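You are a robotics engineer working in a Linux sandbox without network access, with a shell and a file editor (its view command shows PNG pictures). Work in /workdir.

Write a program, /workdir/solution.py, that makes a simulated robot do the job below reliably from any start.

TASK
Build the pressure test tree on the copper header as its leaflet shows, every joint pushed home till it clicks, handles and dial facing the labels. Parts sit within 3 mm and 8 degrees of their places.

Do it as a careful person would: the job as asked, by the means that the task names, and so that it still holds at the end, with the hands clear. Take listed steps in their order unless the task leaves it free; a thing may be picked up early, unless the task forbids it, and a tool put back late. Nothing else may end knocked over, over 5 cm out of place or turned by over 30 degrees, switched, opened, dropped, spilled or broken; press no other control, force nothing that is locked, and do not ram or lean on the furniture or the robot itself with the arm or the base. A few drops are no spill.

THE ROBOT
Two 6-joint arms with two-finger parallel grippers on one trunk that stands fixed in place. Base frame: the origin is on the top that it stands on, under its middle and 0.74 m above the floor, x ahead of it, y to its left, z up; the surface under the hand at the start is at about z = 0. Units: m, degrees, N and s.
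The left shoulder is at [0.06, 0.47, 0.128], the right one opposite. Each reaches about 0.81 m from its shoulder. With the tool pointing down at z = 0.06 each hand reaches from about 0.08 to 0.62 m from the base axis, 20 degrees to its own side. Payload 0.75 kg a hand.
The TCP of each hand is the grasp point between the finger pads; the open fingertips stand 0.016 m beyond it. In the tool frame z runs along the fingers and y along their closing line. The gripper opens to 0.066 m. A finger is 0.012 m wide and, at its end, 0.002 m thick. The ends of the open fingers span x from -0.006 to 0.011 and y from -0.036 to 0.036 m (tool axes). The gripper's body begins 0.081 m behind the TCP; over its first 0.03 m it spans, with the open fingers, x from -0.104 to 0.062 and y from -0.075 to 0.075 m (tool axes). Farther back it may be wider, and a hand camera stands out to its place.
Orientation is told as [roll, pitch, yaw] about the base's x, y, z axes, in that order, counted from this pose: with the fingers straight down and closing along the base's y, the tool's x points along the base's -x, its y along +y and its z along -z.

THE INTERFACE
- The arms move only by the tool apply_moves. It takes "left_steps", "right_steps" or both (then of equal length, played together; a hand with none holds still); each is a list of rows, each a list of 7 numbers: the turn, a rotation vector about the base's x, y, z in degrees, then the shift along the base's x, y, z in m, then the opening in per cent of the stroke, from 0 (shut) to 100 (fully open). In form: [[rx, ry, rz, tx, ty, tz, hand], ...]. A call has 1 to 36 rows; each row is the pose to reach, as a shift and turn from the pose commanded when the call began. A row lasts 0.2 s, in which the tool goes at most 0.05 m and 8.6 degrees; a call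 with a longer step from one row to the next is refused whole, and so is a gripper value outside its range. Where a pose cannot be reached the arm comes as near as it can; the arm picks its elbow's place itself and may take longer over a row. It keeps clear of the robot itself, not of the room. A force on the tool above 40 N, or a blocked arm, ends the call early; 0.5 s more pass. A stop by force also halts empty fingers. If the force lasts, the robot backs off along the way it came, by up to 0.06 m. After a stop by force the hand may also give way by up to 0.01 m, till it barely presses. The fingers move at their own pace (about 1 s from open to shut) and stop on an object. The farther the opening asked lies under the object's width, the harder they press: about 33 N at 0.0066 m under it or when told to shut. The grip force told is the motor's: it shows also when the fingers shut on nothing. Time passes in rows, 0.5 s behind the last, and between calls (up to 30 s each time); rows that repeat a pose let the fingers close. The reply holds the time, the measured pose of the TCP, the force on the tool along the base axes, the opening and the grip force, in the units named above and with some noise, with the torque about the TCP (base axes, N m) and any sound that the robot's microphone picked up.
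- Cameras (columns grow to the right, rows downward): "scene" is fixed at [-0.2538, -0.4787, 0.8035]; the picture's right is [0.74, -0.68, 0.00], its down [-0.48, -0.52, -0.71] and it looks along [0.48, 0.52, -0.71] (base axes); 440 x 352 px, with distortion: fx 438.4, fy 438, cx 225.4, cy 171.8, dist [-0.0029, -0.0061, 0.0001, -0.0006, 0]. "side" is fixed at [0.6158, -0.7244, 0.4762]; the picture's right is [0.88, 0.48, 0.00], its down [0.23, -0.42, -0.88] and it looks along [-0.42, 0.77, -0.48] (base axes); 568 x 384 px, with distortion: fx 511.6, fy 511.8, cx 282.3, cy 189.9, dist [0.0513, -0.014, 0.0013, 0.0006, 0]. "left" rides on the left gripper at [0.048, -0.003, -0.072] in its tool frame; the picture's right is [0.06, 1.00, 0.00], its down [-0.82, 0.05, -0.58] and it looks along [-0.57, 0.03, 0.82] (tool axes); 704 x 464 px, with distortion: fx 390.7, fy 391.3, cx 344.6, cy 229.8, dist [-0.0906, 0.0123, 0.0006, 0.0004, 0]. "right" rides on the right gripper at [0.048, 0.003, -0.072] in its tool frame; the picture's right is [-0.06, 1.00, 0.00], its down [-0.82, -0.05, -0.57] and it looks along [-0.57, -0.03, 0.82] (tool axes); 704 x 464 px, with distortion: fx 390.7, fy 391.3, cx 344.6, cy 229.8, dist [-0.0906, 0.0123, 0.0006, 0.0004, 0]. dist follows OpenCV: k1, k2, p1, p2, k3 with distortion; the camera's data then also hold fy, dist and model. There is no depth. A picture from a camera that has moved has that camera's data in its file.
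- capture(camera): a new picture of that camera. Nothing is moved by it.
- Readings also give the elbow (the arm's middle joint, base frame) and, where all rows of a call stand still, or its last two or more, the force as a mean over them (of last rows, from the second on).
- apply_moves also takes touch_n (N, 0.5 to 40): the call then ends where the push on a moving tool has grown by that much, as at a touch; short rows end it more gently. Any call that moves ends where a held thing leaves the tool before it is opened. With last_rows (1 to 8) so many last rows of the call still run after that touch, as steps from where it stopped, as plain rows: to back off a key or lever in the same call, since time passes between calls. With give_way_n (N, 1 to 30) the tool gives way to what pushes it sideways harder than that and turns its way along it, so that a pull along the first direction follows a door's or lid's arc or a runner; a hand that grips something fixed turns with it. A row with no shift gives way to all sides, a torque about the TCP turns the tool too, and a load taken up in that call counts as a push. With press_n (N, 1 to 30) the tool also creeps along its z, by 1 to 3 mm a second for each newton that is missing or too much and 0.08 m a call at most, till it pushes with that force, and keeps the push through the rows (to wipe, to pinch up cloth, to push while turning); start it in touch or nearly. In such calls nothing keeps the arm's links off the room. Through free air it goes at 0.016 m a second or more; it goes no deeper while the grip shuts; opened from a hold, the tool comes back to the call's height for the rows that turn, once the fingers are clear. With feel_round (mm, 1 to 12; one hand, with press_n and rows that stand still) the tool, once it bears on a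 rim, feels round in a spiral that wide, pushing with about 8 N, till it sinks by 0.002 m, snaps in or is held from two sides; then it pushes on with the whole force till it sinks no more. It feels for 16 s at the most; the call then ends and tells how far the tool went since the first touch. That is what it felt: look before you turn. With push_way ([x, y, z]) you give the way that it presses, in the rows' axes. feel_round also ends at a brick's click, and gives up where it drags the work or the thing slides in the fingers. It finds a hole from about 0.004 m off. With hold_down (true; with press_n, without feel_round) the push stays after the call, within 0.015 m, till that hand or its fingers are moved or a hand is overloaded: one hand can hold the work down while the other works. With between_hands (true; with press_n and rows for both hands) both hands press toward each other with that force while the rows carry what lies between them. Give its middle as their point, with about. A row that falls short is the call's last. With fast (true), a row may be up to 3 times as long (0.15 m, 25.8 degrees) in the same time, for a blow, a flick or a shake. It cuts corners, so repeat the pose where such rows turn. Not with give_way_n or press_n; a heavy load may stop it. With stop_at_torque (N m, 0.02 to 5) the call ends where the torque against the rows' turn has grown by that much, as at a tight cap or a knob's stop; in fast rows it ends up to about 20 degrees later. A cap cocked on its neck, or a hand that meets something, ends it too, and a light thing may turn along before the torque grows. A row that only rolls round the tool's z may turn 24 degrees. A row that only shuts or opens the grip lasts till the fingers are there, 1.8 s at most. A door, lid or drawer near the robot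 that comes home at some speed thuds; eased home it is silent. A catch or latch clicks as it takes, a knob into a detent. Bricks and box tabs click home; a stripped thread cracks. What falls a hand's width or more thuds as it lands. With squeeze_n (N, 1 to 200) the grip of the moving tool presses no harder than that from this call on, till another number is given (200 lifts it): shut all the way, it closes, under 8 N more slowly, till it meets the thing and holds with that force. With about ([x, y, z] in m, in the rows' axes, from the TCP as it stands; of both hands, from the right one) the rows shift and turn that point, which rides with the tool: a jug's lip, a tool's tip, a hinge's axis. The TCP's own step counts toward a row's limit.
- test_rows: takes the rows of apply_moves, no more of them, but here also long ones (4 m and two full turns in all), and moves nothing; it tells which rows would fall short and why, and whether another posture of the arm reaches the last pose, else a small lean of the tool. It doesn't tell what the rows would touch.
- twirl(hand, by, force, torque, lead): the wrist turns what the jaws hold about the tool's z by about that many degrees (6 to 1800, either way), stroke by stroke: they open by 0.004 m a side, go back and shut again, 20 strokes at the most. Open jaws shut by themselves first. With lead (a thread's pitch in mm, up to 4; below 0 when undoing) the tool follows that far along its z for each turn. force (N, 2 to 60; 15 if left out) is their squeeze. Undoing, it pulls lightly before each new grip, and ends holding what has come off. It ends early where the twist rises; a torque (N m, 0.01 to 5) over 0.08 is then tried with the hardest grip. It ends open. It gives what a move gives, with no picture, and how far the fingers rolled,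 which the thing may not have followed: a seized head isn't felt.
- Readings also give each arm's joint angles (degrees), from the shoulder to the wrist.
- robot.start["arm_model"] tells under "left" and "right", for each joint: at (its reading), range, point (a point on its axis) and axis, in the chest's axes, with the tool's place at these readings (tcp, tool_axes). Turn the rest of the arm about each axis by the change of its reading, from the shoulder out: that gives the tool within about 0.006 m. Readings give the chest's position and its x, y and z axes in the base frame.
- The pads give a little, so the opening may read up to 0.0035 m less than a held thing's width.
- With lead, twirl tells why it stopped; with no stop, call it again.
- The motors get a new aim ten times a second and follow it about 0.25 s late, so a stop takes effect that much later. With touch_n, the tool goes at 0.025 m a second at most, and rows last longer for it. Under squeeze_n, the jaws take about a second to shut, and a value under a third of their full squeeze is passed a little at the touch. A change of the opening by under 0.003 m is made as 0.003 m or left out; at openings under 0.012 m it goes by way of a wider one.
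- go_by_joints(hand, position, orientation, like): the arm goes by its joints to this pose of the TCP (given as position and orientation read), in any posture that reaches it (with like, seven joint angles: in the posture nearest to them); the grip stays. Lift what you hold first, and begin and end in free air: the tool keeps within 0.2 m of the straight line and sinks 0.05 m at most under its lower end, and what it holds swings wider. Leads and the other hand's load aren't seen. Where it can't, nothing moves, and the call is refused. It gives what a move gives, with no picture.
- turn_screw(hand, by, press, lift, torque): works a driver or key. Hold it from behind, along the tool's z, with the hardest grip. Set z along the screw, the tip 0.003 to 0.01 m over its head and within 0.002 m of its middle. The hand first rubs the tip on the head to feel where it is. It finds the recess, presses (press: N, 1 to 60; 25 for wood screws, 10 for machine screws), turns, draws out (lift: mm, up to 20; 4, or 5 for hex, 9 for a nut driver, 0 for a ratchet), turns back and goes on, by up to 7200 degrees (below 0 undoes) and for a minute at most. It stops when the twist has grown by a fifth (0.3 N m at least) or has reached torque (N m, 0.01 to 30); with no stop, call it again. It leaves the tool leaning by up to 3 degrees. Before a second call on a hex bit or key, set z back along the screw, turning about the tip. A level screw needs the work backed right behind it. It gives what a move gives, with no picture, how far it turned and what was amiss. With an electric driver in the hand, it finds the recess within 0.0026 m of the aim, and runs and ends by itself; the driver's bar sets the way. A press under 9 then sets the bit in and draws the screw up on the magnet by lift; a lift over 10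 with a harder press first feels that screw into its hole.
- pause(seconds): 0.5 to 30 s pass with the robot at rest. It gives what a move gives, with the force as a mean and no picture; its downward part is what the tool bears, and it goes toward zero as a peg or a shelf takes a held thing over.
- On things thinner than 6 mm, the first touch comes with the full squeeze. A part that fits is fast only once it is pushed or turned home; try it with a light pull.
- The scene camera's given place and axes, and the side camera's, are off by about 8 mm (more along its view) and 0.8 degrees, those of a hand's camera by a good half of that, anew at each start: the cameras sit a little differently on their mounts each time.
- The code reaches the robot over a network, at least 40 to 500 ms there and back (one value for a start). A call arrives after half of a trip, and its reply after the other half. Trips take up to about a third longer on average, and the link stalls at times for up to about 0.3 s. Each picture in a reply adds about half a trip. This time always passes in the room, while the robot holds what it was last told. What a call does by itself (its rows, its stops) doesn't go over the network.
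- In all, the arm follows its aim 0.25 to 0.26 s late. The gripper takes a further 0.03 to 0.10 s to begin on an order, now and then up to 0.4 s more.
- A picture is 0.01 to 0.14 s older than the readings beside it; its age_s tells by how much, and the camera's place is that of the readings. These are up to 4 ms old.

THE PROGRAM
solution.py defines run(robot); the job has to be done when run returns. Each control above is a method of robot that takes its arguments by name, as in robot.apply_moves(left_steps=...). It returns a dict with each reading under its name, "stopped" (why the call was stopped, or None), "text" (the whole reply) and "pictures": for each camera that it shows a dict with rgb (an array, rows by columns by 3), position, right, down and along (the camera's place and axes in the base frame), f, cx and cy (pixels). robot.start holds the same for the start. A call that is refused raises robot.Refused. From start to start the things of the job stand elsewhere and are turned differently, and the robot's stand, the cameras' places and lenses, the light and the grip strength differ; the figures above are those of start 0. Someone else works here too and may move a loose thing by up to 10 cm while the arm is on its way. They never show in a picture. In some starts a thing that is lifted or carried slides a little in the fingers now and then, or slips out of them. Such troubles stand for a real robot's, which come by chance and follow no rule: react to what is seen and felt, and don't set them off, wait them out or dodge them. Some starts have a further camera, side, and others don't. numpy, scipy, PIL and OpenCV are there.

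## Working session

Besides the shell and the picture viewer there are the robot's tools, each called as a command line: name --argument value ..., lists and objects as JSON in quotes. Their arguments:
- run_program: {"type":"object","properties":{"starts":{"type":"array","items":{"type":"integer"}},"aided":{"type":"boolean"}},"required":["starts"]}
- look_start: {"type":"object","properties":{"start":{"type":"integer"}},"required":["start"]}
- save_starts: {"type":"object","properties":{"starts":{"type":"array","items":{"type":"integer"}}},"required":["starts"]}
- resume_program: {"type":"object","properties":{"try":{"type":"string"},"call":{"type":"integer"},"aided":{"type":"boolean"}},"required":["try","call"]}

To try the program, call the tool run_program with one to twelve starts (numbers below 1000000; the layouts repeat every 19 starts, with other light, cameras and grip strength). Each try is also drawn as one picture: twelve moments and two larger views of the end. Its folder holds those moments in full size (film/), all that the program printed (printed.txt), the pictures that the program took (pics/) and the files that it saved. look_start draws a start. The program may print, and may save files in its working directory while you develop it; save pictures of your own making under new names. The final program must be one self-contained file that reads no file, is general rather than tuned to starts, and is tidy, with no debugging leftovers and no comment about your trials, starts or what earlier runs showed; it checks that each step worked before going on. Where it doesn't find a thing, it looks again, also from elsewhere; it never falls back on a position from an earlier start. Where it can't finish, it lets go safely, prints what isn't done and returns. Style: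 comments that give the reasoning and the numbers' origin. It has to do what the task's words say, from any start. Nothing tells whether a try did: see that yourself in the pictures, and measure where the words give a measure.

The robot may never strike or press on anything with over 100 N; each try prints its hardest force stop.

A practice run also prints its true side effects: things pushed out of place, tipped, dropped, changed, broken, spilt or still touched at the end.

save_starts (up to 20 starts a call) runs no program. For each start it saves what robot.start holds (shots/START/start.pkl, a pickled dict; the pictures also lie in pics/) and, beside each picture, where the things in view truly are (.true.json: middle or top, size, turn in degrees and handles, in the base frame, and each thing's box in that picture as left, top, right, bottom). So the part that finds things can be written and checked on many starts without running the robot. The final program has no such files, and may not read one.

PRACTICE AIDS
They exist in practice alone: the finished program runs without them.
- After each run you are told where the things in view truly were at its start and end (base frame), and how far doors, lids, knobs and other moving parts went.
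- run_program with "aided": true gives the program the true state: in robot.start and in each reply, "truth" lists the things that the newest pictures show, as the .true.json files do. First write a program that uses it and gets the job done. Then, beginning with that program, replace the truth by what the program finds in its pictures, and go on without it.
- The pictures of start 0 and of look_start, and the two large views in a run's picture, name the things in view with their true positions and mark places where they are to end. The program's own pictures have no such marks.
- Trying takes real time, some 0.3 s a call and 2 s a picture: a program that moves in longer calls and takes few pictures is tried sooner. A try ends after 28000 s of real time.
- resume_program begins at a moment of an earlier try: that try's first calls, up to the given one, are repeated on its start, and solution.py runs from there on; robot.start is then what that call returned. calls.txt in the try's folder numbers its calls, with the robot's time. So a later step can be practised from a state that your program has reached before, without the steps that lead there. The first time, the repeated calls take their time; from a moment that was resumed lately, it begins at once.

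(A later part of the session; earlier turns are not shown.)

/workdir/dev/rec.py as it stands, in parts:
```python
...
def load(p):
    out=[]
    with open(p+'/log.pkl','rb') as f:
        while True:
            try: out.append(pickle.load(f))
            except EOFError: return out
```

```bash
cd /workdir; cat dev/vis.py dev/models.py
```

```text
import cv2
from kin import *
from scipy.spatial import ConvexHull
MATS=['wood','brass','copper','red','blue','white','green','black','tan','steel','pine','bore','finger']
WOOD,BRASS,COPPER,RED,BLUE,WHITE,GREEN,BLACK,TAN,STEEL,PINE,BORE,FINGER=range(13)
MM=1e-3;GAMMA=[1.]
class Shape:
    def __init__(s): s.lathes=[];s.hulls=[];s.P=[];s.D=[]
    def lathe(s,prof,R=np.eye(3),at=(0,0,0),step=2.):
        a=np.array([p[:2] for p in prof],float)*MM;F=T(R,np.array(at)*MM)
        s.lathes.append((F,a,np.array([p[2] for p in prof[:-1]]),step*MM))
        for r,z in a:
            if r>0:
                t=np.linspace(0,2*np.pi,max(8,int(2*np.pi*r/step/MM)),endpoint=False)
                s.P.append(np.c_[r*np.cos(t),r*np.sin(t),z+0*t]@R.T+F[:3,3]);s.D.append(np.c_[-np.sin(t),np.cos(t),0*t]@R.T)
        return s
    def hull(s,pts,mat,step=2.):
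        pts=np.array(pts,float)*MM;H=ConvexHull(pts)
        s.hulls.append((np.unique(H.equations.round(7),axis=0),mat,pts.mean(0),np.linalg.norm(pts-pts.mean(0),axis=1).max()))
        for i,nb in enumerate(H.neighbors):
            for k,j in enumerate(nb):
                if j>i and H.equations[i,:3]@H.equations[j,:3]<.9999:
                    a,b=pts[np.delete(H.simplices[i],k)];n=int(np.linalg.norm(b-a)/step/MM)
                    if n: s.P.append(a+(b-a)*((np.arange(n)+.5)/n)[:,None]);s.D.append(np.tile(unit(b-a),(n,1)))
        return s
    def box(s,xs,ys,zs,mat,step=2.): return s.hull([(x,y,z) for x in xs for y in ys for z in zs],mat,step)
    def edges(s,eye):
        P=list(s.P);D=list(s.D)
        for F,a,_,step in s.lathes:
            e=(eye-F[:3,3])@F[:3,:3];rho=np.hypot(e[0],e[1]);th=np.arctan2(e[1],e[0])
            for (r0,z0),(r1,z1) in zip(a[:-1],a[1:]):
                n=int(abs(z1-z0)/step+.3)
                if not n: continue
                c=(r0+(r1-r0)*(e[2]-z0)/(z1-z0))/max(rho,1e-9)
                if abs(c)>=1: continue
                for t in (th+np.arccos(c),th-np.arccos(c)):
                    A,B=(F[:3,:3]@[r*np.cos(t),r*np.sin(t),z]+F[:3,3] for r,z in((r0,z0),(r1,z1)))
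                    P.append(A+(B-A)*((np.arange(n)+.5)/n)[:,None]);D.append(np.tile(unit(B-A),(n,1)))
        return np.concatenate(P),np.concatenate(D)
    def cast(s,eye,dirs):
        "dirs unit; distance and material of first hit"
        best=np.full(len(dirs),np.inf);mat=np.full(len(dirs),-1)
        def near(c,r):
            v=c-eye;al=dirs@v
            return np.flatnonzero((v@v-al*al<r*r)&(al>-r))
        def keep(i,t,m):
            k=t<best[i];best[i[k]]=t[k];mat[i[k]]=m[k] if np.ndim(m) else m
        with np.errstate(all='ignore'):
            for F,a,mats,_ in s.lathes:
                lo,hi=a[:,1].min(),a[:,1].max()
                i=near(F[:3,3]+F[:3,2]*(lo+hi)/2,np.hypot(a[:,0].max(),(hi-lo)/2))
                if not len(i): continue
                e=(eye-F[:3,3])@F[:3,:3];d=dirs[i]@F[:3,:3]
                dd=(d[:,0]**2+d[:,1]**2)[:,None];de=(d[:,:2]@e[:2])[:,None];ee=e[:2]@e[:2];dz=d[:,2:]
                r0,z0=a[:-1].T;r1,z1=a[1:].T;flat=np.abs(z1-z0)<1e-7
                k=(r1-r0)/np.where(flat,1,z1-z0);re=r0+k*(e[2]-z0)
                A=dd-(k*dz)**2;B=de-k*dz*re;S=np.sqrt(B*B-A*(ee-re*re))
                t=np.array([(-B-S)/A,(-B+S)/A]);z=e[2]+t*dz
                t=np.where(((z-z0)*(z-z1)<=0)&(t>0),t,np.inf).min(0)
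                tf=(z0-e[2])/dz;rr=dd*tf*tf+2*de*tf+ee
                t=np.where(flat,np.where(((rr-r0*r0)*(rr-r1*r1)<=0)&(tf>0),tf,np.inf),t)
                keep(i,t.min(1),mats[t.argmin(1)])
            for eq,m,c,r in s.hulls:
                i=near(c,r)
                if not len(i): continue
                den=dirs[i]@eq[:,:3].T;t=-(eq[:,:3]@eye+eq[:,3])/den
                t0=np.where(den<0,t,-np.inf).max(1);t1=np.where(den>0,t,np.inf).min(1)
                keep(i,np.where((t0<=t1)&(t0>0),t0,np.inf),m)
        return best,mat
def cast(things,dirs):
    "things: (shape, pose in camera)"
    best=np.full(len(dirs),np.inf);mat=np.full(len(dirs),WOOD);who=np.full(len(dirs),-1)
    for k,(sh,M) in enumerate(things):
        t,m=sh.cast(inv(M)[:3,3],dirs@M[:3,:3]);n=t<best
        best[n]=t[n];mat[n]=m[n];who[n]=k
    return best,mat,who
def feat(rgb):
    l=np.log(rgb+6.)
    return np.stack([l[...,0]-l[...,1],l[...,2]-l[...,1],l.max(-1)],-1)
COL=np.array([(190,135,85),(150,100,22),(170,75,32),(185,40,30),(50,80,150),(215,195,165),(50,115,40),(45,38,30),(215,170,110),(130,105,80),(205,140,70),(60,30,10),(45,38,32)],float)
MU=feat(COL)-feat(COL[0])
SD=np.array([(.07,.1,.3),(.12,.25,.35),(.15,.2,.35),(.25,.25,.35),(.3,.3,.4),(.08,.1,.25),(.3,.3,.4),(.12,.15,.45),(.07,.1,.2),(.08,.12,.35),(.07,.1,.25),(.25,.4,.5),(.12,.15,.45)])
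PREC=np.array([np.diag(1/s) for s in SD])
class Pic:
    def __init__(s,p,ref=None):
        s.p=p;s.lin=cv2.GaussianBlur((p['rgb'].astype('f4')/128)**2.2,(0,0),.7);s.rgb=128*s.lin**(1/2.2);s.H,s.W=s.rgb.shape[:2]
        s.F=feat(s.rgb).astype('f4')
        if ref is None:
            f=s.F[::4,::4].reshape(-1,3);m=(f[:,2]>4.4)&(abs(f[:,0]-.3)<.2)&(abs(f[:,1]+.42)<.22)
            ref=np.median(f[m],0) if m.sum()>200 else feat(COL[0])
        s.ref=ref
    def post(s,rgb):
        d=(feat(rgb)-s.ref)[...,None,:]-MU
        q=(np.einsum('...mi,mij->...mj',d,PREC)**2).sum(-1)
        L=np.linalg.det(PREC)*(1+q/6)**-4.5
        L[...,BLACK]+=L[...,FINGER];L[...,FINGER]=0
        return L/(L.sum(-1,keepdims=True)+.02)
    def proj(s,Y):
        p=s.p;z=np.maximum(Y[...,2],1e-3);x=Y[...,0]/z;y=Y[...,1]/z
        k1,k2,p1,p2,_=p['dist'];r2=np.minimum(x*x+y*y,2);f=1+k1*r2+k2*r2*r2
        return np.stack([p['f']*(x*f+2*p1*x*y+p2*(r2+2*x*x))+p['cx'],p['fy']*(y*f+p1*(r2+2*y*y)+2*p2*x*y)+p['cy']],-1)
    def rays(s,uv):
        p=s.p;K=np.array([[p['f'],0,p['cx']],[0,p['fy'],p['cy']],[0,0,1]])
        x=cv2.undistortPointsIter(np.asarray(uv,float).reshape(-1,1,2),K,np.array(p['dist']),None,None,(1,8,0)).reshape(-1,2)
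        d=np.c_[x,np.ones(len(x))];return d/np.linalg.norm(d,axis=1,keepdims=True)
    def at(s,uv,im=None):
        return cv2.remap(s.rgb if im is None else im,uv[...,0].astype('f4'),uv[...,1].astype('f4'),cv2.INTER_LINEAR,borderMode=cv2.BORDER_REPLICATE)
def visible_edges(pic,things,k,others=(),side=1.6,gap=2.):
    sh,M=things[k]
    P,D=sh.edges(inv(M)[:3,3]);Y=P@M[:3,:3].T+M[:3,3]
    uv=pic.proj(Y);t=pic.proj(Y+1e-4*D@M[:3,:3].T)-uv;tl=np.linalg.norm(t,axis=1)
    ok=(Y[:,2]>.02)&(uv>6).all(1)&(uv<[pic.W-7,pic.H-7]).all(1)&(tl*Y[:,2]>.25*1e-4*pic.p['f'])
    P,Y,uv,t=P[ok],Y[ok],uv[ok],t[ok]/tl[ok,None];n=np.c_[-t[:,1],t[:,0]]
    if not len(P): return P,uv,n,np.zeros((2,0),int)
    dist=np.linalg.norm(Y,axis=1)
    d,m,w=(v.reshape(4,-1) for v in cast(things,pic.rays(np.concatenate([uv+o*n for o in(-side,side,-.25,.25)]))))
    own=(w[2:]==k)&(np.abs(d[2:]-dist)<.002+np.sqrt(.026*.25*2*dist/pic.p['f']))
    ok=(m[0]!=m[1])&(m[0]==m[2])&(m[1]==m[3])&own.any(0)&~((w[:2]!=k)&(d[:2]<dist-.002)).any(0)
    ok&=CONTRAST[m[0],m[1]]
    return P[ok],uv[ok],n[ok],m[:2,ok]
CONTRAST=np.ones((13,13),bool)
for a,b in((WOOD,TAN),(WOOD,PINE),(TAN,PINE),(BLACK,FINGER),(BORE,BLACK),(BORE,BRASS),(BORE,FINGER),(BORE,COPPER)): CONTRAST[a,b]=CONTRAST[b,a]=False
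def search(pic,uv,n,m,reach):
    "offset along n of best edge and its score"
    s=np.arange(-reach-3,reach+4.);t=np.c_[n[:,1],-n[:,0]]
    pts=uv[:,None]+s[None,:,None]*n[:,None]
    prof=sum(pic.at(pts+o*t[:,None],pic.lin) for o in(-1.2,0,1.2))/3
    post=pic.post(128*prof**(1/2.2));i=np.arange(len(uv));m=np.where(m==FINGER,BLACK,m)
    diff=post[i,:,m[0]]-post[i,:,m[1]]
    step=((diff[:,:-6]+diff[:,1:-5])-(diff[:,6:]+diff[:,5:-1]))/4
    # gradient along the colour change across the candidate
    dcol=(prof[:,5:-1]-prof[:,1:-5])
    exp=COL[m[1]]-COL[m[0]]
    g=(prof[:,2:]-prof[:,:-2])/2
    e=dcol/(np.linalg.norm(dcol,axis=2,keepdims=True)+1e-6)
    g0,g1,g2=((g[:,j:g.shape[1]-4+j]*e).sum(-1) for j in(1,2,3))
    peak=(g1>=g0)&(g1>g2)
    off=s[3:-3]+np.clip(.5*(g0-g2)/np.minimum(g0-2*g1+g2,-1e-9),-.5,.5)
    sc=np.where(peak,np.maximum(step,0)*g1/(g1+.05*prof[:,3:-3].max(-1)+1e-3),0)
    j=(sc*np.exp(-.5*(off/reach)**2)).argmax(1)
    return off[i,j],sc[i,j]
def jac(pic,M,P,n):
    "d(n.uv)/d(twist in the thing's frame)"
    Y=P@M[:3,:3].T+M[:3,3];uv=pic.proj(Y)
    G=np.stack([((pic.proj(Y+1e-6*M[:3,a])-uv)*n).sum(1)/1e-6 for a in range(3)],1)
    return np.c_[np.cross(P,G),G],uv
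def nudge(M,x): return M@T(rv(x[:3]),x[3:])
def gap(A,B):
    D=inv(A)@B;return np.r_[Rot.from_matrix(D[:3,:3]).as_rotvec(),D[:3,3]]
def fit(pic,things,k,W,reaches=(12,8,5,3,3)):
    things=list(things);sh,M0=things[k];M=M0;L=np.zeros((6,6));q=0;N=0
    for reach in reaches:
        things[k]=(sh,M);P,uv,n,m=visible_edges(pic,things,k);N=len(P)
        if N<8: return M0,L*0,0,N
        off,sc=search(pic,uv,n,m,reach);tgt=((uv*n).sum(1)+off);w0=np.minimum(sc/.3,1)*(sc>.06)
        for c in np.array([.6,.4,.25,.2])*reach:
            J,u=jac(pic,M,P,n);r=tgt-(u*n).sum(1);w=w0/(1+(r/c)**2)**2/max(1,c)**2
            L=J.T@(J*w[:,None])*.25
            M=nudge(M,np.linalg.solve(L+W,J.T@(w*r)*.25-W@gap(M0,M)))
        q=np.mean(w0*(np.abs(r)<1.3))
    return M,L,q,N
def draw(pic,things,ks,im=None,S=2):
    im=cv2.resize(pic.p['rgb'][:,:,::-1].copy(),None,fx=S,fy=S,interpolation=cv2.INTER_CUBIC) if im is None else im
    for k in ks:
        P,uv,n,m=visible_edges(pic,things,k)
        if not len(P): continue
        off,sc=search(pic,uv,n,m,3)
        for u,o,c in zip(uv,off,sc):
            cv2.circle(im,tuple(np.round(((u+.5)*S-.5)*16).astype(int)),12,(0,255,0) if c>.06 and abs(o)<1.3 else (255,0,255),-1,cv2.LINE_AA,4)
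    return im
from vis import *
AY=rx(-np.pi/2);AX=ry(np.pi/2)
G=dict(bz=18.,bx0=-66.,bx1=43.,by=133.,lx0=-57.,lx1=-41.,ly=25.,sp=85.,az=34.,rc=11.,rt=13.,ty=20.,rs=13.5,zs=63.5,zt=67.,rcol=12.,rb=8.3,cap0=116.,cap1=128.,rcap=12.,sy=42.5,sw=6.,sr=12.2,
 kz=24.,kx=97.,ky0=-88.,ky1=22.,hr=8.6,hy=-65.,hx=70.,
 pz=12.,px=98.,py=29.,pr=7.,ph=26.,
 v1=31.5,vr=13.5,v2=14.,v3=6.,vb=15.,vc=12.,vbore=8.3,h0=21.,h1=28.,hl=21.,hw=6.5,vs=4.5,
 a1=30.,a2=40.,ar=13.,a3=53.,a4=83.,a5=93.,a6=9.,
 g1=28.,g2=38.,gh=8.5,gr=25.,gc=66.,gt=11.,gb=-11.,
 n1=30.,n2=45.,nh=11.,nr=3.8,n3=59.,nc=4.8,rp=8.,pbore=6.)
def hexa(af,z0,z1,ph=0): return [(af/np.cos(np.pi/6)*np.cos(a),af/np.cos(np.pi/6)*np.sin(a),z) for a in np.arange(6)*np.pi/3+ph for z in(z0,z1)]
def build(name,**kw):
    g=type('g',(),{**G,**kw});s=Shape()
    if name=='header':
        s.box((g.bx0,g.bx1),(-g.by,g.by),(0,g.bz),WOOD,1e3)
        for y,m in((g.sp,RED),(0,BLUE),(-g.sp,WHITE)):
            s.box((g.lx0,g.lx1),(y-g.ly,y+g.ly),(g.bz-1,g.bz+.2),m)
            s.lathe([(g.rt,g.az,BRASS),(g.rs,g.az+10,BRASS),(g.rs,g.zs,BRASS),(g.rcol,g.zs,TAN),(g.rcol,g.zt,TAN),(g.rb,g.zt,BORE),(g.rb,g.zt-22,BORE),(0,g.zt-22)],at=(0,y,0))
            s.lathe([(g.rc,-g.ty,BRASS),(g.rt,-g.ty,BRASS),(g.rt,g.ty,BRASS),(g.rc,g.ty)],AY,(0,y,g.az),3)
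        for d in(-1,1):
            s.lathe([(g.rc,d*g.ty,COPPER),(g.rc,d*(g.sy-g.sw),STEEL),(g.sr,d*(g.sy-g.sw),STEEL),(g.sr,d*(g.sy+g.sw),STEEL),(g.rc,d*(g.sy+g.sw),COPPER),(g.rc,d*(g.sp-g.ty))],AY,(0,0,g.az),3)
            s.lathe([(g.rc,d*(g.sp+g.ty),COPPER),(g.rc,d*g.cap0,COPPER),(g.rcap,d*g.cap0,COPPER),(g.rcap,d*g.cap1,COPPER),(0,d*g.cap1)],AY,(0,0,g.az),3)
    elif name=='block':
        s.box((-g.kx,g.kx),(g.ky0,g.ky1),(0,g.kz),PINE,4)
        for x in(-g.hx,0,g.hx): s.lathe([(g.hr,g.kz+.05,BORE),(0,g.kz+.05)],at=(x,g.hy,0))
    elif name=='strip':
        s.box((-g.px,g.px),(-g.py,g.py),(0,g.pz),PINE,4)
        for x in(-g.hx,0,g.hx): s.lathe([(g.pr,g.pz,TAN),(g.pr,g.ph,TAN),(0,g.ph)],at=(x,0,0))
    elif name.endswith('pipe'):
        m=MATS.index(name.split()[0])
        s.lathe([(g.pbore,0,m),(g.rp,0,m),(g.rp,72,m),(g.pbore,72,m),(g.pbore,0)],step=1.5)
    elif name.endswith('valve'):
        m=MATS.index(name.split()[0])
        half=[(0,13,BORE),(g.vbore,13,BORE),(g.vbore,35,TAN),(g.vc,35,TAN),(g.vc,g.v1,BRASS),(g.vr,g.v1,BRASS),(g.vr,g.v2,BRASS),(g.vb,g.v3,BRASS),(g.vb,0,BRASS)]
        for d in(-1,1): s.lathe([(r,35+d*z,k) for r,z,k in half],step=1.5)
        s.lathe([(g.vs,-14,BRASS),(g.vs,-g.h0)],AX,(0,0,35),1.5)
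        c=1.4
        s.hull([(-(g.h0+g.h1)/2+a*((g.h1-g.h0)/2-c*(k!=0)),b*(g.hl-c*(k!=1)),35+d*(g.hw-c*(k!=2))) for a in(-1,1) for b in(-1,1) for d in(-1,1) for k in range(3)],m,1.5)
    elif name=='arrestor':
        s.lathe([(0,0,COPPER),(7,0,COPPER),(g.rp,1,COPPER),(g.rp,g.a1,COPPER),(g.ar,g.a2,COPPER),(g.ar,g.a3,BLACK),(g.ar,g.a4,COPPER),(g.ar,g.a5,COPPER),(g.a6,98,COPPER),(0,98)],step=1.5)
    elif name=='gauge':
        s.lathe([(0,0,BRASS),(7,0,BRASS),(g.rp,1,BRASS),(g.rp,g.g1,BRASS),(6,g.g1,BRASS),(6,42)],step=1.5)
        s.hull(hexa(g.gh,g.g1,g.g2,np.pi/6),BRASS,1.5)
        s.lathe([(0,g.gt,BLACK),(g.gr,g.gt,BLACK),(g.gr,g.gb,WHITE),(0,g.gb)],AX,(0,0,g.gc),1.5)
    elif name=='nipple':
        s.lathe([(0,0,BRASS),(7,0,BRASS),(g.rp,1,BRASS),(g.rp,g.n1,BRASS),(g.nr,g.n2,BRASS),(g.nr,g.n3,GREEN),(g.nc,g.n3,GREEN),(g.nc,69,GREEN),(0,69)],step=1.5)
        s.hull(hexa(g.nh,g.n1,g.n2,np.pi/6),BRASS,1.5)
    return s
G.update(f0=-.9,f1=9.,ft=1.9,fb0=-29.4,fb1=24.4,fy0=36.,fy1=36.,fin=0.,finb=7.8,lx=19.,lz=-50.,lr=9.5,lw=30.,op=66.)
_b=build
def build(name,**kw):
    if name!='fingers': return _b(name,**kw)
    g=type('g',(),{**G,**kw});s=Shape()
    for d in(-1,1):
        y=lambda v:d*(g.op/2+v)
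        s.hull([(g.f0,y(g.fin),16),(g.f1,y(g.fin),16),(g.f0,y(g.fin+g.ft),16),(g.f1,y(g.fin+g.ft),16),(g.fb0,y(g.finb),-62),(g.fb1,y(g.finb),-62),(g.fb0,y(g.fy0),-62),(g.fb1,y(g.fy1),-62)],FINGER,1.)
        s.lathe([(0,y(g.finb),FINGER),(g.lr,y(g.finb),FINGER),(g.lr,y(g.lw),FINGER),(0,y(g.lw))],AY,(g.lx,0,g.lz),1.)
    return s
G.update(bz=19.1,lx0=-56.55,lx1=-39.45,ly=26.,sp=85.,az=31.8,rc=11.,rt=12.9,ty=19.1,rs=13.45,zs=64.6,zt=67.1,rcol=12.,rb=8.15,cap0=115.5,cap1=130.1,rcap=12.3,sy=42.4,sw=5.4,sr=12.1,kz=19.,kx=100.,ky0=-87.6,ky1=22.4,hr=8.7,hy=-65.7,pz=11.7,px=100.,py=30.,rp=7.9)
```

```bash
cd /workdir; cat dev/cal.py dev/det.py dev/gfit.py dev/rec.py dev/sfm.py tmp/t4.py tmp/mont.py; cat solution.py
```

```text
from models import *
from scipy.optimize import least_squares
from sfm import views
from kfit import grav
np.set_printoptions(precision=2,suppress=True,linewidth=170)
HEADER=build('header')
def blobs(pic,m,least=25):
    if not hasattr(pic,'P'): pic.P=pic.post(pic.rgb[::2,::2])
    k=cv2.morphologyEx((pic.P[...,m]>.5).astype('u1'),cv2.MORPH_CLOSE,np.ones((5,5),'u1'))
    n,lab,st,c=cv2.connectedComponentsWithStats(k)
    return [c[i]*2 for i in range(1,n) if st[i,4]*4>=least]
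def onplane(pic,C,uv,z):
    d=pic.rays(uv)@C[:3,:3].T
    return C[:3,3]+d*((z-C[2,3])/np.minimum(d[:,2],-1e-3))[:,None]
def find_header(pic,C,F):
    B,R=blobs(pic,BLUE,100),blobs(pic,RED,100);best=(0,)
    if not B or not R: return best
    for b in onplane(pic,C,B,.019):
        for r in onplane(pic,C,R,.019):
            if abs(np.linalg.norm(r-b)-.085)>.02: continue
            Rz=rz(np.arctan2(*(r-b)[1::-1])-np.pi/2);M=T(Rz,(r+b)/2-Rz@[-.048,.0425,.019])
            M,L,q,N=fit(pic,[(HEADER,inv(C)@M),F],0,np.diag(1/np.array([.06]*3+[.015]*3)**2),(16,12,10,8,5,3,3))
            if q*N>best[0] and q>.45: best=(q*N,M,L,q,N)
    return best
def prep(run):
    from rec import load
    st=load(run)[0][2];V=views(run);V=[dict(h=h,p=st['pictures'][h],r=st,C=cam_of(st['pictures'][h])) for h in SH]+V
    N={v['h']:inv(pose_of(v['r'],v['h']))@v['C'] for v in V[:2]};FM={}
    for v in V:
        h=v['h'];v['pic']=Pic(v['p']);q0=q_of(v['r'],h);M=v['C']@inv(N[h])
        v['q']=min(ik(h,M) or [q0],key=lambda k:np.abs(k-q0).sum());v['g']=grav(h,v['q'])
    fing=build('fingers')
    for h in SH:
        M=inv(N[h]);Lp=np.diag(1/np.array([.005]*3+[.005]*3)**2)
        for v in [v for v in V if v['h']==h][1:4]:
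            M,L,q,n=fit(v['pic'],[(fing,M)],0,Lp,(40,30,20,12,8,5,3,3))
        FM[h]=M
    for v in V: v['F']=(build('fingers',op=v['r'][v['h']+'_opening']*1000),FM[v['h']])
    return V,N,FM
def camera(v,x,N,use):
    a=x[3:].reshape(2,4,6)[int(v['h']=='right')]*np.array(use)[:,None]
    return nudge(fk(v['h'],v['q']+a[0]+a[2]*v['g']+a[3]*np.tanh(v['g']/.03))[0]@N[v['h']],a[1])
def solve(V,N,FM,x,use):
    S=[v for v in V if 'Z' in v]
    for v in S:
        Cv=np.linalg.inv(v['L']+np.eye(6))+np.diag([.001]*3+[.0002]*3)**2;v['w']=np.linalg.cholesky(np.linalg.inv(Cv)).T
    sd=np.r_[1,1,1,np.tile(np.r_[[.04]*6,[.02]*3,[.005]*3,[.01]*6,[.01]*6],2)]
    def res(x):
        H=T(rz(x[2]),[x[0],x[1],0])
        return np.concatenate([v['w']@gap(v['Z'],inv(camera(v,x,N,use))@H) for v in S]+[x/sd]+[gap(FM[h],inv(nudge(N[h],x[3:].reshape(2,4,6)[i,1])))/([.004]*3+[.0005]*3) for i,h in enumerate(SH)])
    o=least_squares(res,x,x_scale=.01,loss='soft_l1',max_nfev=15);x=o.x;H=T(rz(x[2]),[x[0],x[1],0])
    for v in V: v['S']=camera(v,x,N,use)
    E=[]
    for v in S:
        g=gap(v['Z'],inv(v['S'])@H);E.append(np.r_[np.degrees(g[:3]),g[3:]*1000]);v['e']=E[-1]
    return x,H,np.array(E),o.cost
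def calibrate(run,uses=([1,1,0,0],)):
    V,N,FM=prep(run);Hs=[]
    for v in V:
        b=find_header(v['pic'],v['C'],v['F'])
        if b[0]>200: v['Z'],v['L']=b[1:3];Hs.append(v['C']@b[1])
    x=np.zeros(51);x[:2]=np.median([H[:2,3] for H in Hs],0);print(run,len(Hs),'of',len(V))
    x,H,E,c=solve(V,N,FM,x,[1,1,0,0])
    for v in V:
        M,L,q,n=fit(v['pic'],[(HEADER,inv(v['S'])@H),v['F']],0,np.diag(1/np.array([.03]*3+[.008]*3)**2),(10,8,5,3,3));v['qn']=q,n
        v.pop('Z',0)
        if q>.45 and n>400: v['Z'],v['L']=M,L
    for use in uses:
        x,H,E,c=solve(V,N,FM,x,use);print(use,len(E),'cost',round(c),'rms',np.sqrt((E**2).mean(0)),'hdr',x[:2]*1000,np.degrees(x[2]).round(2),'q',np.mean([v['qn'][0] for v in V if 'Z' in v]).round(2))
        for a in x[3:].reshape(2,4,6): print('   off',np.degrees(a[0]),'mount',np.degrees(a[1,:3]),a[1,3:]*1000,*(('comp',np.degrees(a[2]),'sign',np.degrees(a[3])) if use[2] else ()))
    return V,N,FM,x,H
if __name__=='__main__':
    import sys,pickle
    for run in sys.argv[1:]:
        V,N,FM,x,H=calibrate(run,([1,1,0,0],[1,1,1,1]))
        for v in V: del v['pic'],v['F']
        pickle.dump((V,N,FM,x,H),open(run+'/cal.pkl','wb'))
from cal import *
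PARTS=['red pipe','blue pipe','white pipe','red valve','blue valve','white valve','arrestor','gauge','nipple']
SHAPES={n:build(n) for n in PARTS}
def rests(n):
    k=n.split()[-1];lie=lambda r,roll,L,dip=0:T(ry(np.radians(dip))@AX@rz(np.radians(roll)),(0,0,r))@T(p=(0,0,-L))
    if k=='pipe': return [lie(.008,0,.036),T()]
    if k=='valve': return [lie(.015,a,.035) for a in(-72,-50,-25,0,25,50,72)]
    if k=='arrestor': return [lie(.013,0,.06)]
    if k=='gauge': return [lie(.011,a,.066) for a in(0,180)]
    return [lie(.011,0,.037,-6)]
def probes(sh,M):
    g=np.mgrid[-80:81:2,-40:41:2].reshape(2,-1).T*MM;eye=np.array([0,0,.5]);d=np.c_[g,0*g[:,0]]-eye;d/=np.linalg.norm(d,axis=1,keepdims=True)
    t,m=sh.cast(inv(M)[:3,:3]@eye+inv(M)[:3,3],d@M[:3,:3]);out=[];img=m.reshape(81,41);hit=np.isfinite(t)
    P=eye+d*np.where(hit,t,.485)[:,None]
    pick=lambda k,n:P[k][np.linspace(0,k.sum()-1,n).astype(int)]
    for k in set(m[hit])-{TAN,BORE}:
        core=cv2.erode((img==k).astype('u1'),np.array([[0,1,0],[1,1,1],[0,1,0]],'u1')).ravel()>0
        if core.sum()>=2: out.append((k,pick(core,min(16,core.sum())),core.sum()))
    out.sort(key=lambda o:-o[2]*(o[0]!=WHITE))
    dist=cv2.distanceTransform((img<0).astype('u1'),cv2.DIST_L2,3).ravel()
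    return out,pick((dist>2)&(dist<3.5),24)
PROBES={n:[(M,*probes(SHAPES[n],M)) for M in rests(n)] for n in PARTS}
def maps(pic,things):
    if not hasattr(pic,'Q'):
        Q=pic.post(pic.rgb[::2,::2]).astype('f4')
        g=np.mgrid[0:pic.H:4,0:pic.W:4][::-1].reshape(2,-1).T;t,m,w=cast(things,pic.rays(g))
        hid=cv2.resize((~np.isin(m,(WOOD,PINE,TAN))).reshape(pic.H//4,pic.W//4).astype('u1'),Q.shape[1::-1],interpolation=cv2.INTER_NEAREST)
        Q[cv2.dilate(hid,np.ones((3,3),'u1'))>0]=0;Q[[0,-1]]=0;Q[:,[0,-1]]=0
        pic.Q=np.ascontiguousarray(Q.transpose(2,0,1))
    return pic.Q
def guesses(pic,C,n,things,top=3):
    Q=maps(pic,things);out=[];Ci=inv(C);yaws=np.array([rz(a) for a in np.radians(np.arange(0,180 if n[-5:] in('valve',' pipe') else 360,12))])
    for M,groups,ring in PROBES[n]:
        key,pts,_=groups[0];c=pts[np.linalg.norm(pts-pts.mean(0),axis=1).argmin()]
        v,u=np.nonzero(cv2.blur(Q[key],(3,3))>.5)
        if not len(u): continue
        S=onplane(pic,C,np.c_[u,v]*2.,c[2]);S=S[(np.linalg.norm(S-C[:3,3],axis=1)<.5)&(S[:,0]<.6)]
        S=S[np.unique(np.round(S[:,:2]/.004).astype(int)@[1000,1],return_index=True)[1]]
        if not len(S): continue
        si,yi=(a.ravel() for a in np.mgrid[:len(S),:len(yaws)]);Sc=(S@Ci[:3,:3].T+Ci[:3,3]).astype('f4')
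        def look(m,P):
            off=((P-c)@(Ci[:3,:3]@yaws).transpose(0,2,1)).astype('f4')
            uv=np.clip((pic.proj(Sc[si][:,None]+off[yi])/2+.5).astype(int),0,[pic.W//2-1,pic.H//2-1])
            return Q[m][uv[...,1],uv[...,0]].mean(1)
        sc=np.ones(len(si))
        for m,P,_ in groups[::-1]:
            s=look(m,P);k=s>.25;sc=(sc*s**(1/len(groups)))[k];si=si[k];yi=yi[k]
        if not len(sc): continue
        sc=sc*(1-look(key,ring))**2
        for j in np.argsort(-sc)[:40]: out.append((sc[j],T(yaws[yi[j]],S[si[j]]-yaws[yi[j]]@c)@M))
    out.sort(key=lambda o:-o[0]);keep=[]
    for s,M in out:
        if s>.3 and len(keep)<top and all(np.linalg.norm((M-K)[:3]@[0,0,.035,1])>.015 or abs(M[:3,2]@K[:3,2])<.8 for _,K in keep): keep.append((s,M))
    return keep
def agree(pic,things,k):
    sh,M=things[k];P,_=sh.edges(inv(M)[:3,3]);uv=pic.proj(P@M[:3,:3].T+M[:3,3]);lo,hi=uv.min(0),uv.max(0);st=max(1,np.sqrt(np.prod(hi-lo)/1500))
    g=np.mgrid[lo[0]:hi[0]:st,lo[1]:hi[1]:st].reshape(2,-1).T;d=pic.rays(g);full=np.isfinite(cast([things[k]],d)[0])
    t,m,w=cast(things,d);ok=(w==k)&(g>0).all(1)&(g<[pic.W-1,pic.H-1]).all(1)
    if ok.sum()<20: return 0,0
    po=pic.post(pic.at(g[ok][None])[0]);m=m[ok]
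    s=[po[m==j,j].mean() for j in set(m)-{TAN,BORE} if (m==j).sum()>=6]
    return (np.exp(np.mean(np.log(np.array(s)+1e-3))) if s else 0),ok.sum()/full.sum()
def prior(M,rot,pos,at=.035):
    "information in the part's frame from sds about/along world axes at its middle"
    A=np.zeros((6,6));A[:3,:3]=A[3:,3:]=M[:3,:3];A[3:,:3]=M[:3,:3]@np.cross(np.eye(3),[0,0,at]).T
    return A.T@np.diag(1/np.r_[rot,pos]**2)@A
def detect(v,n,fixed):
    pic=v['pic'];C=v['S'];th=[(s,inv(C)@M) for s,M in fixed]+[v['F']];out=[]
    for s,M in guesses(pic,C,n,th):
        Z,L,q,N=fit(pic,[(SHAPES[n],inv(C)@M)]+th,0,prior(M,[.15,.15,.2],[.006,.006,.005]),(10,7,5,3,3))
        a,vis=agree(pic,[(SHAPES[n],Z)]+th,0);out.append((q*a,q,a,vis,s,C@Z))
    return sorted(out,key=lambda o:-o[0])
CEN={'pipe':(0,0,36),'valve':(-6.5,0,35),'arrestor':(0,0,49),'gauge':(0,0,46),'nipple':(0,0,34.5)}
def centre(n,M): return M[:3]@np.r_[np.array(CEN[n.split()[-1]])*MM,1]
def short(n): return n.replace(' push-fit','').replace(' riser','').replace('hammer ','').replace('test gauge','gauge').replace('air fill ','')
def loadcal(run,run2=None):
    import pickle
    V,N,FM,x,H=pickle.load(open(run+'/cal.pkl','rb'))
    if run2:
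        V=views(run2)
        for v in V:
            h=v['h'];q0=q_of(v['r'],h);v['q']=min(ik(h,v['C']@inv(N[h])) or [q0],key=lambda k:np.abs(k-q0).sum());v['g']=grav(h,v['q']);v['S']=camera(v,x,N,[1,1,1,1])
    for v in V: v['pic']=Pic(v['p']);v['F']=(build('fingers',op=v['r'][v['h']+'_opening']*1000),FM[v['h']])
    return V,H
from models import *
import models
from scipy.spatial import cKDTree
np.set_printoptions(precision=2,suppress=True,linewidth=170)
def gfit(views,poses,priors,params,reaches=(8,6,4,3,3,3),mask=None):
    """views: dict(pic, cam=key or matrix, things=[(name,kw,key or matrix,fit?)]); poses: key->4x4 ; priors: key->sd(6)"""
    keys=list(poses);P0={k:poses[k].copy() for k in keys};n=len(params)+6*len(keys);ix={k:len(params)+6*i for i,k in enumerate(keys)}
    G0={p:G[p] for p in params}
    get=lambda k:poses[k] if isinstance(k,(str,int,tuple)) else k
    for reach in reaches:
        cache={}
        def sh(name,kw,p=None):
            key=(name,tuple(kw.items()),p)
            if key not in cache: cache[key]=build(name,**kw,**({p:G[p]+1e-2} if p else {}))
            return cache[key]
        H=np.zeros((n,n));b=np.zeros(n);rs=[]
        for v in views:
            C=get(v['cam']);th=[(sh(nm,kw),inv(C)@get(k)) for nm,kw,k,f in v['things']];pic=v['pic']
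            for k,(nm,kw,key,f) in enumerate(v['things']):
                if not f: continue
                P,uv,nn,m=visible_edges(pic,th,k)
                if mask: s=mask(nm,P,uv,m);P,uv,nn,m=P[s],uv[s],nn[s],m[:,s]
                if len(P)<8: continue
                r,sc=search(pic,uv,nn,m,reach);w=np.minimum(sc/.3,1)*(sc>.06)/(1+(r/(.35*reach))**2)**2
                M=th[k][1];Jp,_=jac(pic,M,P,nn);J=np.zeros((len(P),n))
                if isinstance(key,(str,int,tuple)): J[:,ix[key]:ix[key]+6]=Jp
                if isinstance(v['cam'],(str,int,tuple)):
                    Y=P@M[:3,:3].T+M[:3,3];Gc=Jp[:,3:]@M[:3,:3].T;J[:,ix[v['cam']]:ix[v['cam']]+6]=-np.c_[np.cross(Y,Gc),Gc]
                eye=inv(M)[:3,3]
                for j,p in enumerate(params):
                    if p not in USE.get(nm.split()[-1],''): continue
                    Q,_=sh(nm,kw,p).edges(eye);d,i=cKDTree(Q).query(P);dP=np.where(d[:,None]<1e-4,Q[i]-P,0)/1e-2
                    J[:,j]=(dP*Jp[:,3:]).sum(1)
                H+=J.T@(J*w[:,None]);b+=J.T@(w*r);rs.append(r[sc>.06])
        for j,p in enumerate(params): H[j,j]+=1;b[j]-=G[p]-G0[p]
        for k in keys:
            W=1/np.array(priors[k])**2;i=ix[k];H[i:i+6,i:i+6]+=np.diag(W);b[i:i+6]-=W*gap(P0[k],poses[k])
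        x=np.linalg.solve(H,b)
        for j,p in enumerate(params): G[p]+=x[j]
        for k in keys: poses[k]=nudge(poses[k],x[ix[k]:ix[k]+6])
        rs=np.concatenate(rs)
    print('n',len(rs),'mad',np.median(abs(rs)).round(3),', '.join(f'{p}={G[p]:.2f}' for p in params))
USE={k:v.split() for k,v in dict(fingers='f0 f1 ft fb0 fb1 fy0 fy1 fin finb lx lz lr lw',header='bz lx0 lx1 ly sp az rc rt ty rs zs zt rcol rb cap0 cap1 rcap sy sw sr bx0 bx1 by',block='kz kx ky0 ky1 hr hy hx',strip='pz px py pr ph',pipe='rp',valve='v1 vr v2 v3 vb vc vbore h0 h1 hl hw vs',arrestor='rp a1 a2 ar a3 a4 a5 a6',gauge='rp g1 g2 gh gr gc gt gb',nipple='rp n1 n2 nh nr n3 nc').items()}
import pickle,numpy as np
class Rec:
    "dev wrapper: logs every reply"
    def __init__(s,robot):
        s._r=robot;s.start=robot.start;s.Refused=robot.Refused;s.log=[('start',{},robot.start)];s.f=open('log.pkl','wb');s._w(s.log[0])
    def _w(s,e): pickle.dump(e,s.f);s.f.flush()
    def __getattr__(s,n):
        def f(**k):
            r=getattr(s._r,n)(**k);s._w((n,k,r));return r
        return f
def load(p):
    out=[]
    with open(p+'/log.pkl','rb') as f:
        while True:
            try: out.append(pickle.load(f))
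            except EOFError: return out
import sys,pickle,cv2; sys.path.insert(0,'/workdir/dev')
from kin import *
from rec import load
from scipy.optimize import least_squares
import scipy.sparse as sp
import scipy.sparse.linalg as spl
def views(run):
    L=load(run);V=[];last=L[0][2]
    for n,k,r in L:
        if 'left_position' in r: last=r
        if n=='capture':
            h=k['camera'];p=r['pictures'][h]
            V.append(dict(h=h,p=p,r=last,C=cam_of(p)))
    return V
def K_of(p): return np.array([[p['f'],0,p['cx']],[0,p['fy'],p['cy']],[0,0,1]])
def undist(p,uv): return cv2.undistortPointsIter(np.asarray(uv,float).reshape(-1,1,2),K_of(p),np.array(p['dist']),None,None,(3,30,1e-9)).reshape(-1,2)
def tri(Cs,xs):
    A=np.zeros((3,3));b=np.zeros(3)
    for C,x in zip(Cs,xs):
        d=C[:3,:3]@unit([x[0],x[1],1]);P=np.eye(3)-np.outer(d,d);A+=P;b+=P@C[:3,3]
    return np.linalg.solve(A+1e-9*np.eye(3),b),np.linalg.eigvalsh(A)[0]
def run(V):
    sift=cv2.SIFT_create(1500,contrastThreshold=.012)
    for v in V:
        g=cv2.cvtColor(v['p']['rgb'],cv2.COLOR_RGB2GRAY)
        H,W=g.shape;m=np.full(g.shape,255,np.uint8)
        cv2.fillPoly(m,[np.array([[0,170],[235,110],[245,200],[150,464],[0,464]]),np.array([[704,170],[450,110],[450,200],[560,464],[704,464]])],0)
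        k,d=sift.detectAndCompute(g,m);v['uv']=np.array([q.pt for q in k])-.25;v['d']=d;v['x']=undist(v['p'],v['uv'])
    par={}
    def find(a):
        while par.setdefault(a,a)!=a: a=par[a]
        return a
    bf=cv2.BFMatcher()
    for i,a in enumerate(V):
        for j in range(i+1,len(V)):
            b=V[j]
            if a['C'][:3,2]@b['C'][:3,2]<.55: continue
            M=[(m.queryIdx,m.trainIdx) for m,n in bf.knnMatch(a['d'],b['d'],2) if m.distance<.7*n.distance]
            M=[(s,t) for s,t in M if (lambda X:np.linalg.norm(np.cross(unit(X-a['C'][:3,3]),a['C'][:3,:3]@unit([*a['x'][s],1])))<.1)(tri([a['C'],b['C']],[a['x'][s],b['x'][t]])[0])]
            if len(M)<15: continue
            M=np.array(M)
            E,inl=cv2.findEssentialMat(a['x'][M[:,0]],b['x'][M[:,1]],np.eye(3),cv2.RANSAC,.999,1.0/390)
            if inl is None or inl.sum()<12: continue
            for s,t in M[inl.ravel()>0]: par[find((i,s))]=find((j,t))
    tr={}
    for a in list(par): tr.setdefault(find(a),[]).append(a)
    tr=[t for t in tr.values() if len(t)>=3 and len({i for i,_ in t})==len(t)]
    X=[];ob=[]
    for t in tr:
        P,e=tri([V[i]['C'] for i,_ in t],[V[i]['x'][s] for i,s in t])
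        if e<.01 or abs(P[2])>.35: continue
        for i,s in t: ob.append((i,len(X),*V[i]['x'][s]))
        X.append(P)
    X=np.array(X);ob=np.array(ob);ci=ob[:,0].astype(int);pi=ob[:,1].astype(int);n=len(V)
    Rs=np.array([v['C'][:3,:3] for v in V]);ts=np.array([v['C'][:3,3] for v in V]);t0=ts.copy();Rs0=Rs.copy()
    print(len(X),len(ob))
    def skew(v):
        S=np.zeros((len(v),3,3));S[:,0,1]=-v[:,2];S[:,0,2]=v[:,1];S[:,1,0]=v[:,2];S[:,1,2]=-v[:,0];S[:,2,0]=-v[:,1];S[:,2,1]=v[:,0];return S
    for it in range(40):
        D=X[pi]-ts[ci];Y=np.einsum('nji,nj->ni',Rs[ci],D);z=np.maximum(Y[:,2],.02)
        r=(Y[:,:2]/z[:,None]-ob[:,2:])*390
        sc=max(.5,20*.75**it);w=1/np.sqrt(1+(r**2).sum(1)/sc**2)
        Jp=np.zeros((len(z),2,3));Jp[:,0,0]=Jp[:,1,1]=1/z;Jp[:,:,2]=-Y[:,:2]/z[:,None]**2
        JX=390*Jp@Rs[ci].transpose(0,2,1)*w[:,None,None];JR=JX@skew(D)
        J=np.concatenate([JR,-JX,JX],2)
        cols=np.concatenate([ci[:,None]*6+np.arange(6),n*6+pi[:,None]*3+np.arange(3)],1)
        rows=np.arange(2*len(z)).reshape(-1,2)
        A=sp.csr_matrix((J.ravel(),(np.broadcast_to(rows[:,:,None],J.shape).ravel(),np.broadcast_to(cols[:,None,:],J.shape).ravel())))
        pw=np.concatenate([np.tile([1/.1**2]*3+[1/.02**2]*3,n),np.zeros(X.size)])*.2
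        pr=np.concatenate([np.c_[Rot.from_matrix(Rs@Rs0.transpose(0,2,1)).as_rotvec(),ts-t0].ravel(),np.zeros(X.size)])
        Hs=(A.T@A);Hs=Hs+sp.diags(pw+10+1e-6*Hs.diagonal())
        dx=-spl.spsolve(Hs.tocsc(),A.T@(r*w[:,None]).ravel()+pw*pr)
        dc=dx[:n*6].reshape(-1,6);Rs=Rot.from_rotvec(dc[:,:3]).as_matrix()@Rs;ts+=dc[:,3:];X+=dx[n*6:].reshape(-1,3)
    e=np.linalg.norm(r,axis=1);print('median err',np.median(e))
    for i,v in enumerate(V):
        v['S']=T(Rs[i],ts[i]);v['n']=int(((ci==i)&(e<1)).sum());del v['d']
    return X
if __name__=='__main__':
    V=views(sys.argv[1]);X=run(V);pickle.dump((V,X),open(sys.argv[1]+'/sfm.pkl','wb'))
    np.set_printoptions(precision=1,suppress=True,linewidth=150)
    for i,v in enumerate(V):
        if i%3: continue
        E=v['S']@inv(v['C']);M=pose_of(v['r'],v['h'])
        print(i,v['h'][0],v['n'],'rot',np.degrees(Rot.from_matrix(E[:3,:3]).as_rotvec()),'dTCP',((E@M)-M)[:3,3]*1000,np.degrees(q_of(v['r'],v['h'])))
import sys,pickle,time; sys.path.insert(0,'dev');sys.path.insert(0,'tmp')
from det import *
from rec import load
for run,run2 in [a.split(',')+[None]*(',' not in a) for a in sys.argv[1:]]:
    V,H=loadcal('runs/'+run,run2 and 'runs/'+run2);tr={short(t['name']):t for t in load('runs/'+run)[0][2]['truth']};fixed=[(HEADER,H)]
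    res={};t=time.time()
    V=V[16:] if run2 else V[::2]
    for n in PARTS:
        D=[(i,d) for i,v in enumerate(V) for d in detect(v,n,fixed)]
        good=[(i,d) for i,d in D if np.linalg.norm(centre(n,d[5])-tr[n]['centre'])<.012];bad=[d for i,d in D if np.linalg.norm(centre(n,d[5])-tr[n]['centre'])>.025]
        good.sort(key=lambda o:-o[1][0]*o[1][3]**2)
        print(run,n,len(good),'best',np.array(good[0][1][:5]) if good else None,'err',(np.median([centre(n,d[5]) for i,d in good],0)-tr[n]['centre'])*1000 if good else '','bad',len(bad),np.array(max(bad,key=lambda d:d[0]*d[3]**2)[:5]) if bad else '')
        res[n]=good
    print(time.time()-t);pickle.dump(res,open(f'tmp/det_{run2 or run}.pkl','wb'))
import cv2,numpy as np,sys,os
def mont(files,cols,scale=1.0,labels=None):
    ims=[]
    for i,f in enumerate(files):
        im=cv2.imread(f) if isinstance(f,str) else f
        if im is None: continue
        im=cv2.resize(im,None,fx=scale,fy=scale,interpolation=cv2.INTER_CUBIC if scale>1 else cv2.INTER_AREA)
        lab=labels[i] if labels else (f[-30:] if isinstance(f,str) else str(i))
        cv2.putText(im,lab,(3,14),0,0.5,(0,0,0),3);cv2.putText(im,lab,(3,14),0,0.5,(255,255,255),1)
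        ims.append(im)
    h=max(i.shape[0] for i in ims);w=max(i.shape[1] for i in ims)
    rows=(len(ims)+cols-1)//cols
    M=np.zeros((rows*h,cols*w,3),np.uint8)
    for k,im in enumerate(ims): M[(k//cols)*h:(k//cols)*h+im.shape[0],(k%cols)*w:(k%cols)*w+im.shape[1]]=im
    return M
if __name__=='__main__':
    cv2.imwrite(sys.argv[1],mont(sys.argv[4:],int(sys.argv[2]),float(sys.argv[3])))
import sys; sys.path.insert(0,'/workdir/dev')
from kin import *
from rec import Rec
def run(robot):
    robot=Rec(robot)
    tr={t['name']:t for t in robot.start['truth']}
    hy=tr['red riser pipe']['centre'][1]+0.192
    rng=np.random.default_rng(2)
    park={'left':tool([.30,.47,.25],0,0,0),'right':tool([.30,-.47,.25],0,0,0)}
    def go(h,M,q=None):
        try:
            k=dict(like=like(q)) if q is not None else {}
            return robot.go_by_joints(hand=h,position=[float(v) for v in M[:3,3]],orientation=[float(v) for v in ori_of(M)],**k)
        except robot.Refused as e: print('refused',e)
    C=inv(pose_of(robot.start,'left'))@cam_of(robot.start['pictures']['left'])
    box=np.array([[x,y,z,1] for x in(-.104,.062) for y in(-.075,.075) for z in(-.081,-.13)]+[[0,y,.016,1] for y in (-.04,.04)])
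    for h in ('right','left'): r=go(h,park[h])
    for h in ('left','right'):
        sg=1 if h=='left' else -1
        n=0;q=q_of(r,h)
        cands=[]
        while len(cands)<24:
            P=np.array([.29,hy,.03])+rng.uniform(-1,1,3)*[.03,.05,0]
            kind=len(cands)%3
            flip=kind>0
            tilt=[rng.uniform(-20,25),rng.uniform(20,60),rng.uniform(60,95)][kind]
            for k in range(300):
                M=tool([0,0,0],rng.uniform(-100,100),tilt,flip)@T(rz(rng.uniform(-.5,.5)))
                c=M@C
                d=rng.uniform(.2,.3)
                v=c[:3,:3]@unit([0,-.1,1])
                M[:3,3]=P-v*d-c[:3,3]
                B=(M@box.T).T
                if B[:,2].min()<.11 or (B[:,0]-.7*B[:,2]).max()>.40 or np.hypot(B[:,0],B[:,1]).min()<.12: continue
                s=[k for k in ik(h,M) if k[4]>.3]
                if s and np.hypot(*fk(h,s[0])[2][:2])>.14 and fk(h,s[0])[2][1]*sg>-.05: cands.append((M,s[0]));break
        while cands:
            i=min(range(len(cands)),key=lambda i:np.abs(cands[i][1]-q).sum())
            M,q=cands.pop(i)
            if go(h,M,q):
                r=robot.pause(seconds=.5)
                robot.capture(camera=h)
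        r=go(h,park[h])
```

```bash
cd /workdir; ls runs shots/0 shots/0/pics; python -c "
import json
for t in json.load(open('shots/0/pics/000_scene.true.json')): print(t)
" | cut -c1-330; ls runs/004_start1/pics | head -50
```

```text
runs:
002_start18
003_start1
004_start1
005_start0
005_start1
006_start0
006_start1
006_start2
006_start5
007_start12
007_start3
007_start7
007_start8

shots/0:
pics
start.pkl

shots/0/pics:
000_left.json
000_left.png
000_left.true.json
000_right.json
000_right.png
000_right.true.json
000_scene.json
000_scene.png
000_scene.true.json
000_side.json
000_side.png
000_side.true.json
time_s
things
000_left.json
000_left.png
000_right.json
000_right.png
000_scene.json
000_scene.png
000_side.json
000_side.png
002_left.json
002_left.png
004_left.json
004_left.png
006_left.json
006_left.png
009_left.json
009_left.png
011_left.json
011_left.png
013_left.json
013_left.png
016_left.json
016_left.png
018_left.json
018_left.png
021_left.json
021_left.png
023_left.json
023_left.png
026_left.json
026_left.png
028_left.json
028_left.png
031_left.json
031_left.png
033_left.json
033_left.png
```

View /workdir/start0/pics/000_side.png

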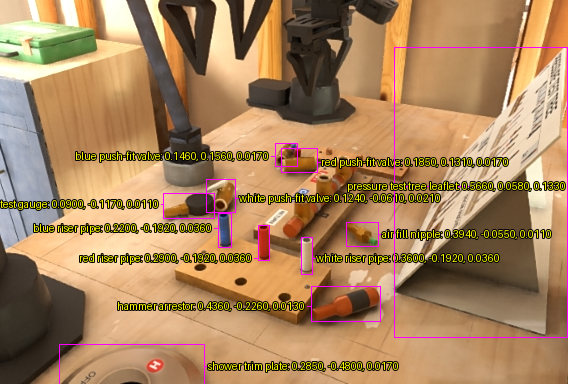

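```bash
cd /workdir; python tmp/mont.py tmp/m1.png 3 0.8 runs/004_start1/pics/002_left.png runs/004_start1/pics/004_left.png runs/004_start1/pics/006_left.png runs/004_start1/pics/016_left.png runs/004_start1/pics/023_left.png runs/004_start1/pics/031_left.png; python -c "
import json
for t in json.load(open('shots/0/pics/000_scene.true.json'))['things']: print(t)
" | cut -c1-330
```

```text
{'name': 'red riser pipe', 'centre': [0.29, -0.192, 0.036], 'size': [0.016, 0.016, 0.072], 'yaw': -90.0, 'tilt': 0, 'foot_top_z': [0.0, 0.072], 'box': [322, 219, 332, 240]}
{'name': 'red push-fit valve', 'centre': [0.185, 0.131, 0.017], 'size': [0.042, 0.043, 0.07], 'yaw': 128.0, 'tilt': 90, 'foot_top_z': [-0.009, 0.043], 'box': [186, 169, 206, 197]}
{'name': 'hammer arrestor', 'centre': [0.436, -0.226, 0.013], 'size': [0.026, 0.026, 0.098], 'yaw': -33.0, 'tilt': 91, 'foot_top_z': [-0.005, 0.031], 'box': [365, 195, 387, 231]}
{'name': 'blue riser pipe', 'centre': [0.22, -0.192, 0.036], 'size': [0.016, 0.016, 0.072], 'yaw': -90.0, 'tilt': 0, 'foot_top_z': [0.0, 0.072], 'box': [300, 237, 311, 258]}
{'name': 'blue push-fit valve', 'centre': [0.146, 0.156, 0.017], 'size': [0.042, 0.043, 0.07], 'yaw': 13.0, 'tilt': 90, 'foot_top_z': [-0.009, 0.043], 'box': [161, 173, 190, 197]}
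{'name': 'test gauge', 'centre': [0.09, -0.117, 0.011], 'size': [0.052, 0.022, 0.092], 'yaw': 146.0, 'tilt': 90, 'foot_top_z': [0.0, 0.022], 'box': [222, 249, 246, 291]}
{'name': 'white riser pipe', 'centre': [0.36, -0.192, 0.036], 'size': [0.016, 0.016, 0.072], 'yaw': -90.0, 'tilt': 0, 'foot_top_z': [0.0, 0.072], 'box': [341, 202, 353, 223]}
{'name': 'white push-fit valve', 'centre': [0.124, -0.061, 0.021], 'size': [0.042, 0.043, 0.07], 'yaw': -158.0, 'tilt': 90, 'foot_top_z': [-0.009, 0.05], 'box': [213, 231, 247, 252]}
{'name': 'air fill nipple', 'centre': [0.394, -0.055, 0.011], 'size': [0.025, 0.022, 0.069], 'yaw': 58.0, 'tilt': 84, 'foot_top_z': [-0.003, 0.025], 'box': [294, 177, 322, 188]}
{'name': 'pressure test tree leaflet', 'centre': [0.566, 0.058, 0.133], 'size': [0.42, 0.193, 0.265], 'yaw': -88.0, 'tilt': 0, 'foot_top_z': [0.0, 0.265], 'box': [240, 14, 416, 190]}
{'name': 'shower trim plate', 'centre': [0.285, -0.48, 0.017], 'size': [0.17, 0.17, 0.033], 'yaw': -90.0, 'tilt': 0, 'foot_top_z': [0.0, 0.033], 'box': [395, 299, 428, 350]}
{'name': 'shower lever', 'centre': [0.43, -0.488, 0.018], 'size': [0.04, 0.105, 0.036], 'yaw': 180.0, 'tilt': 0, 'foot_top_z': [0.0, 0.036]}
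```

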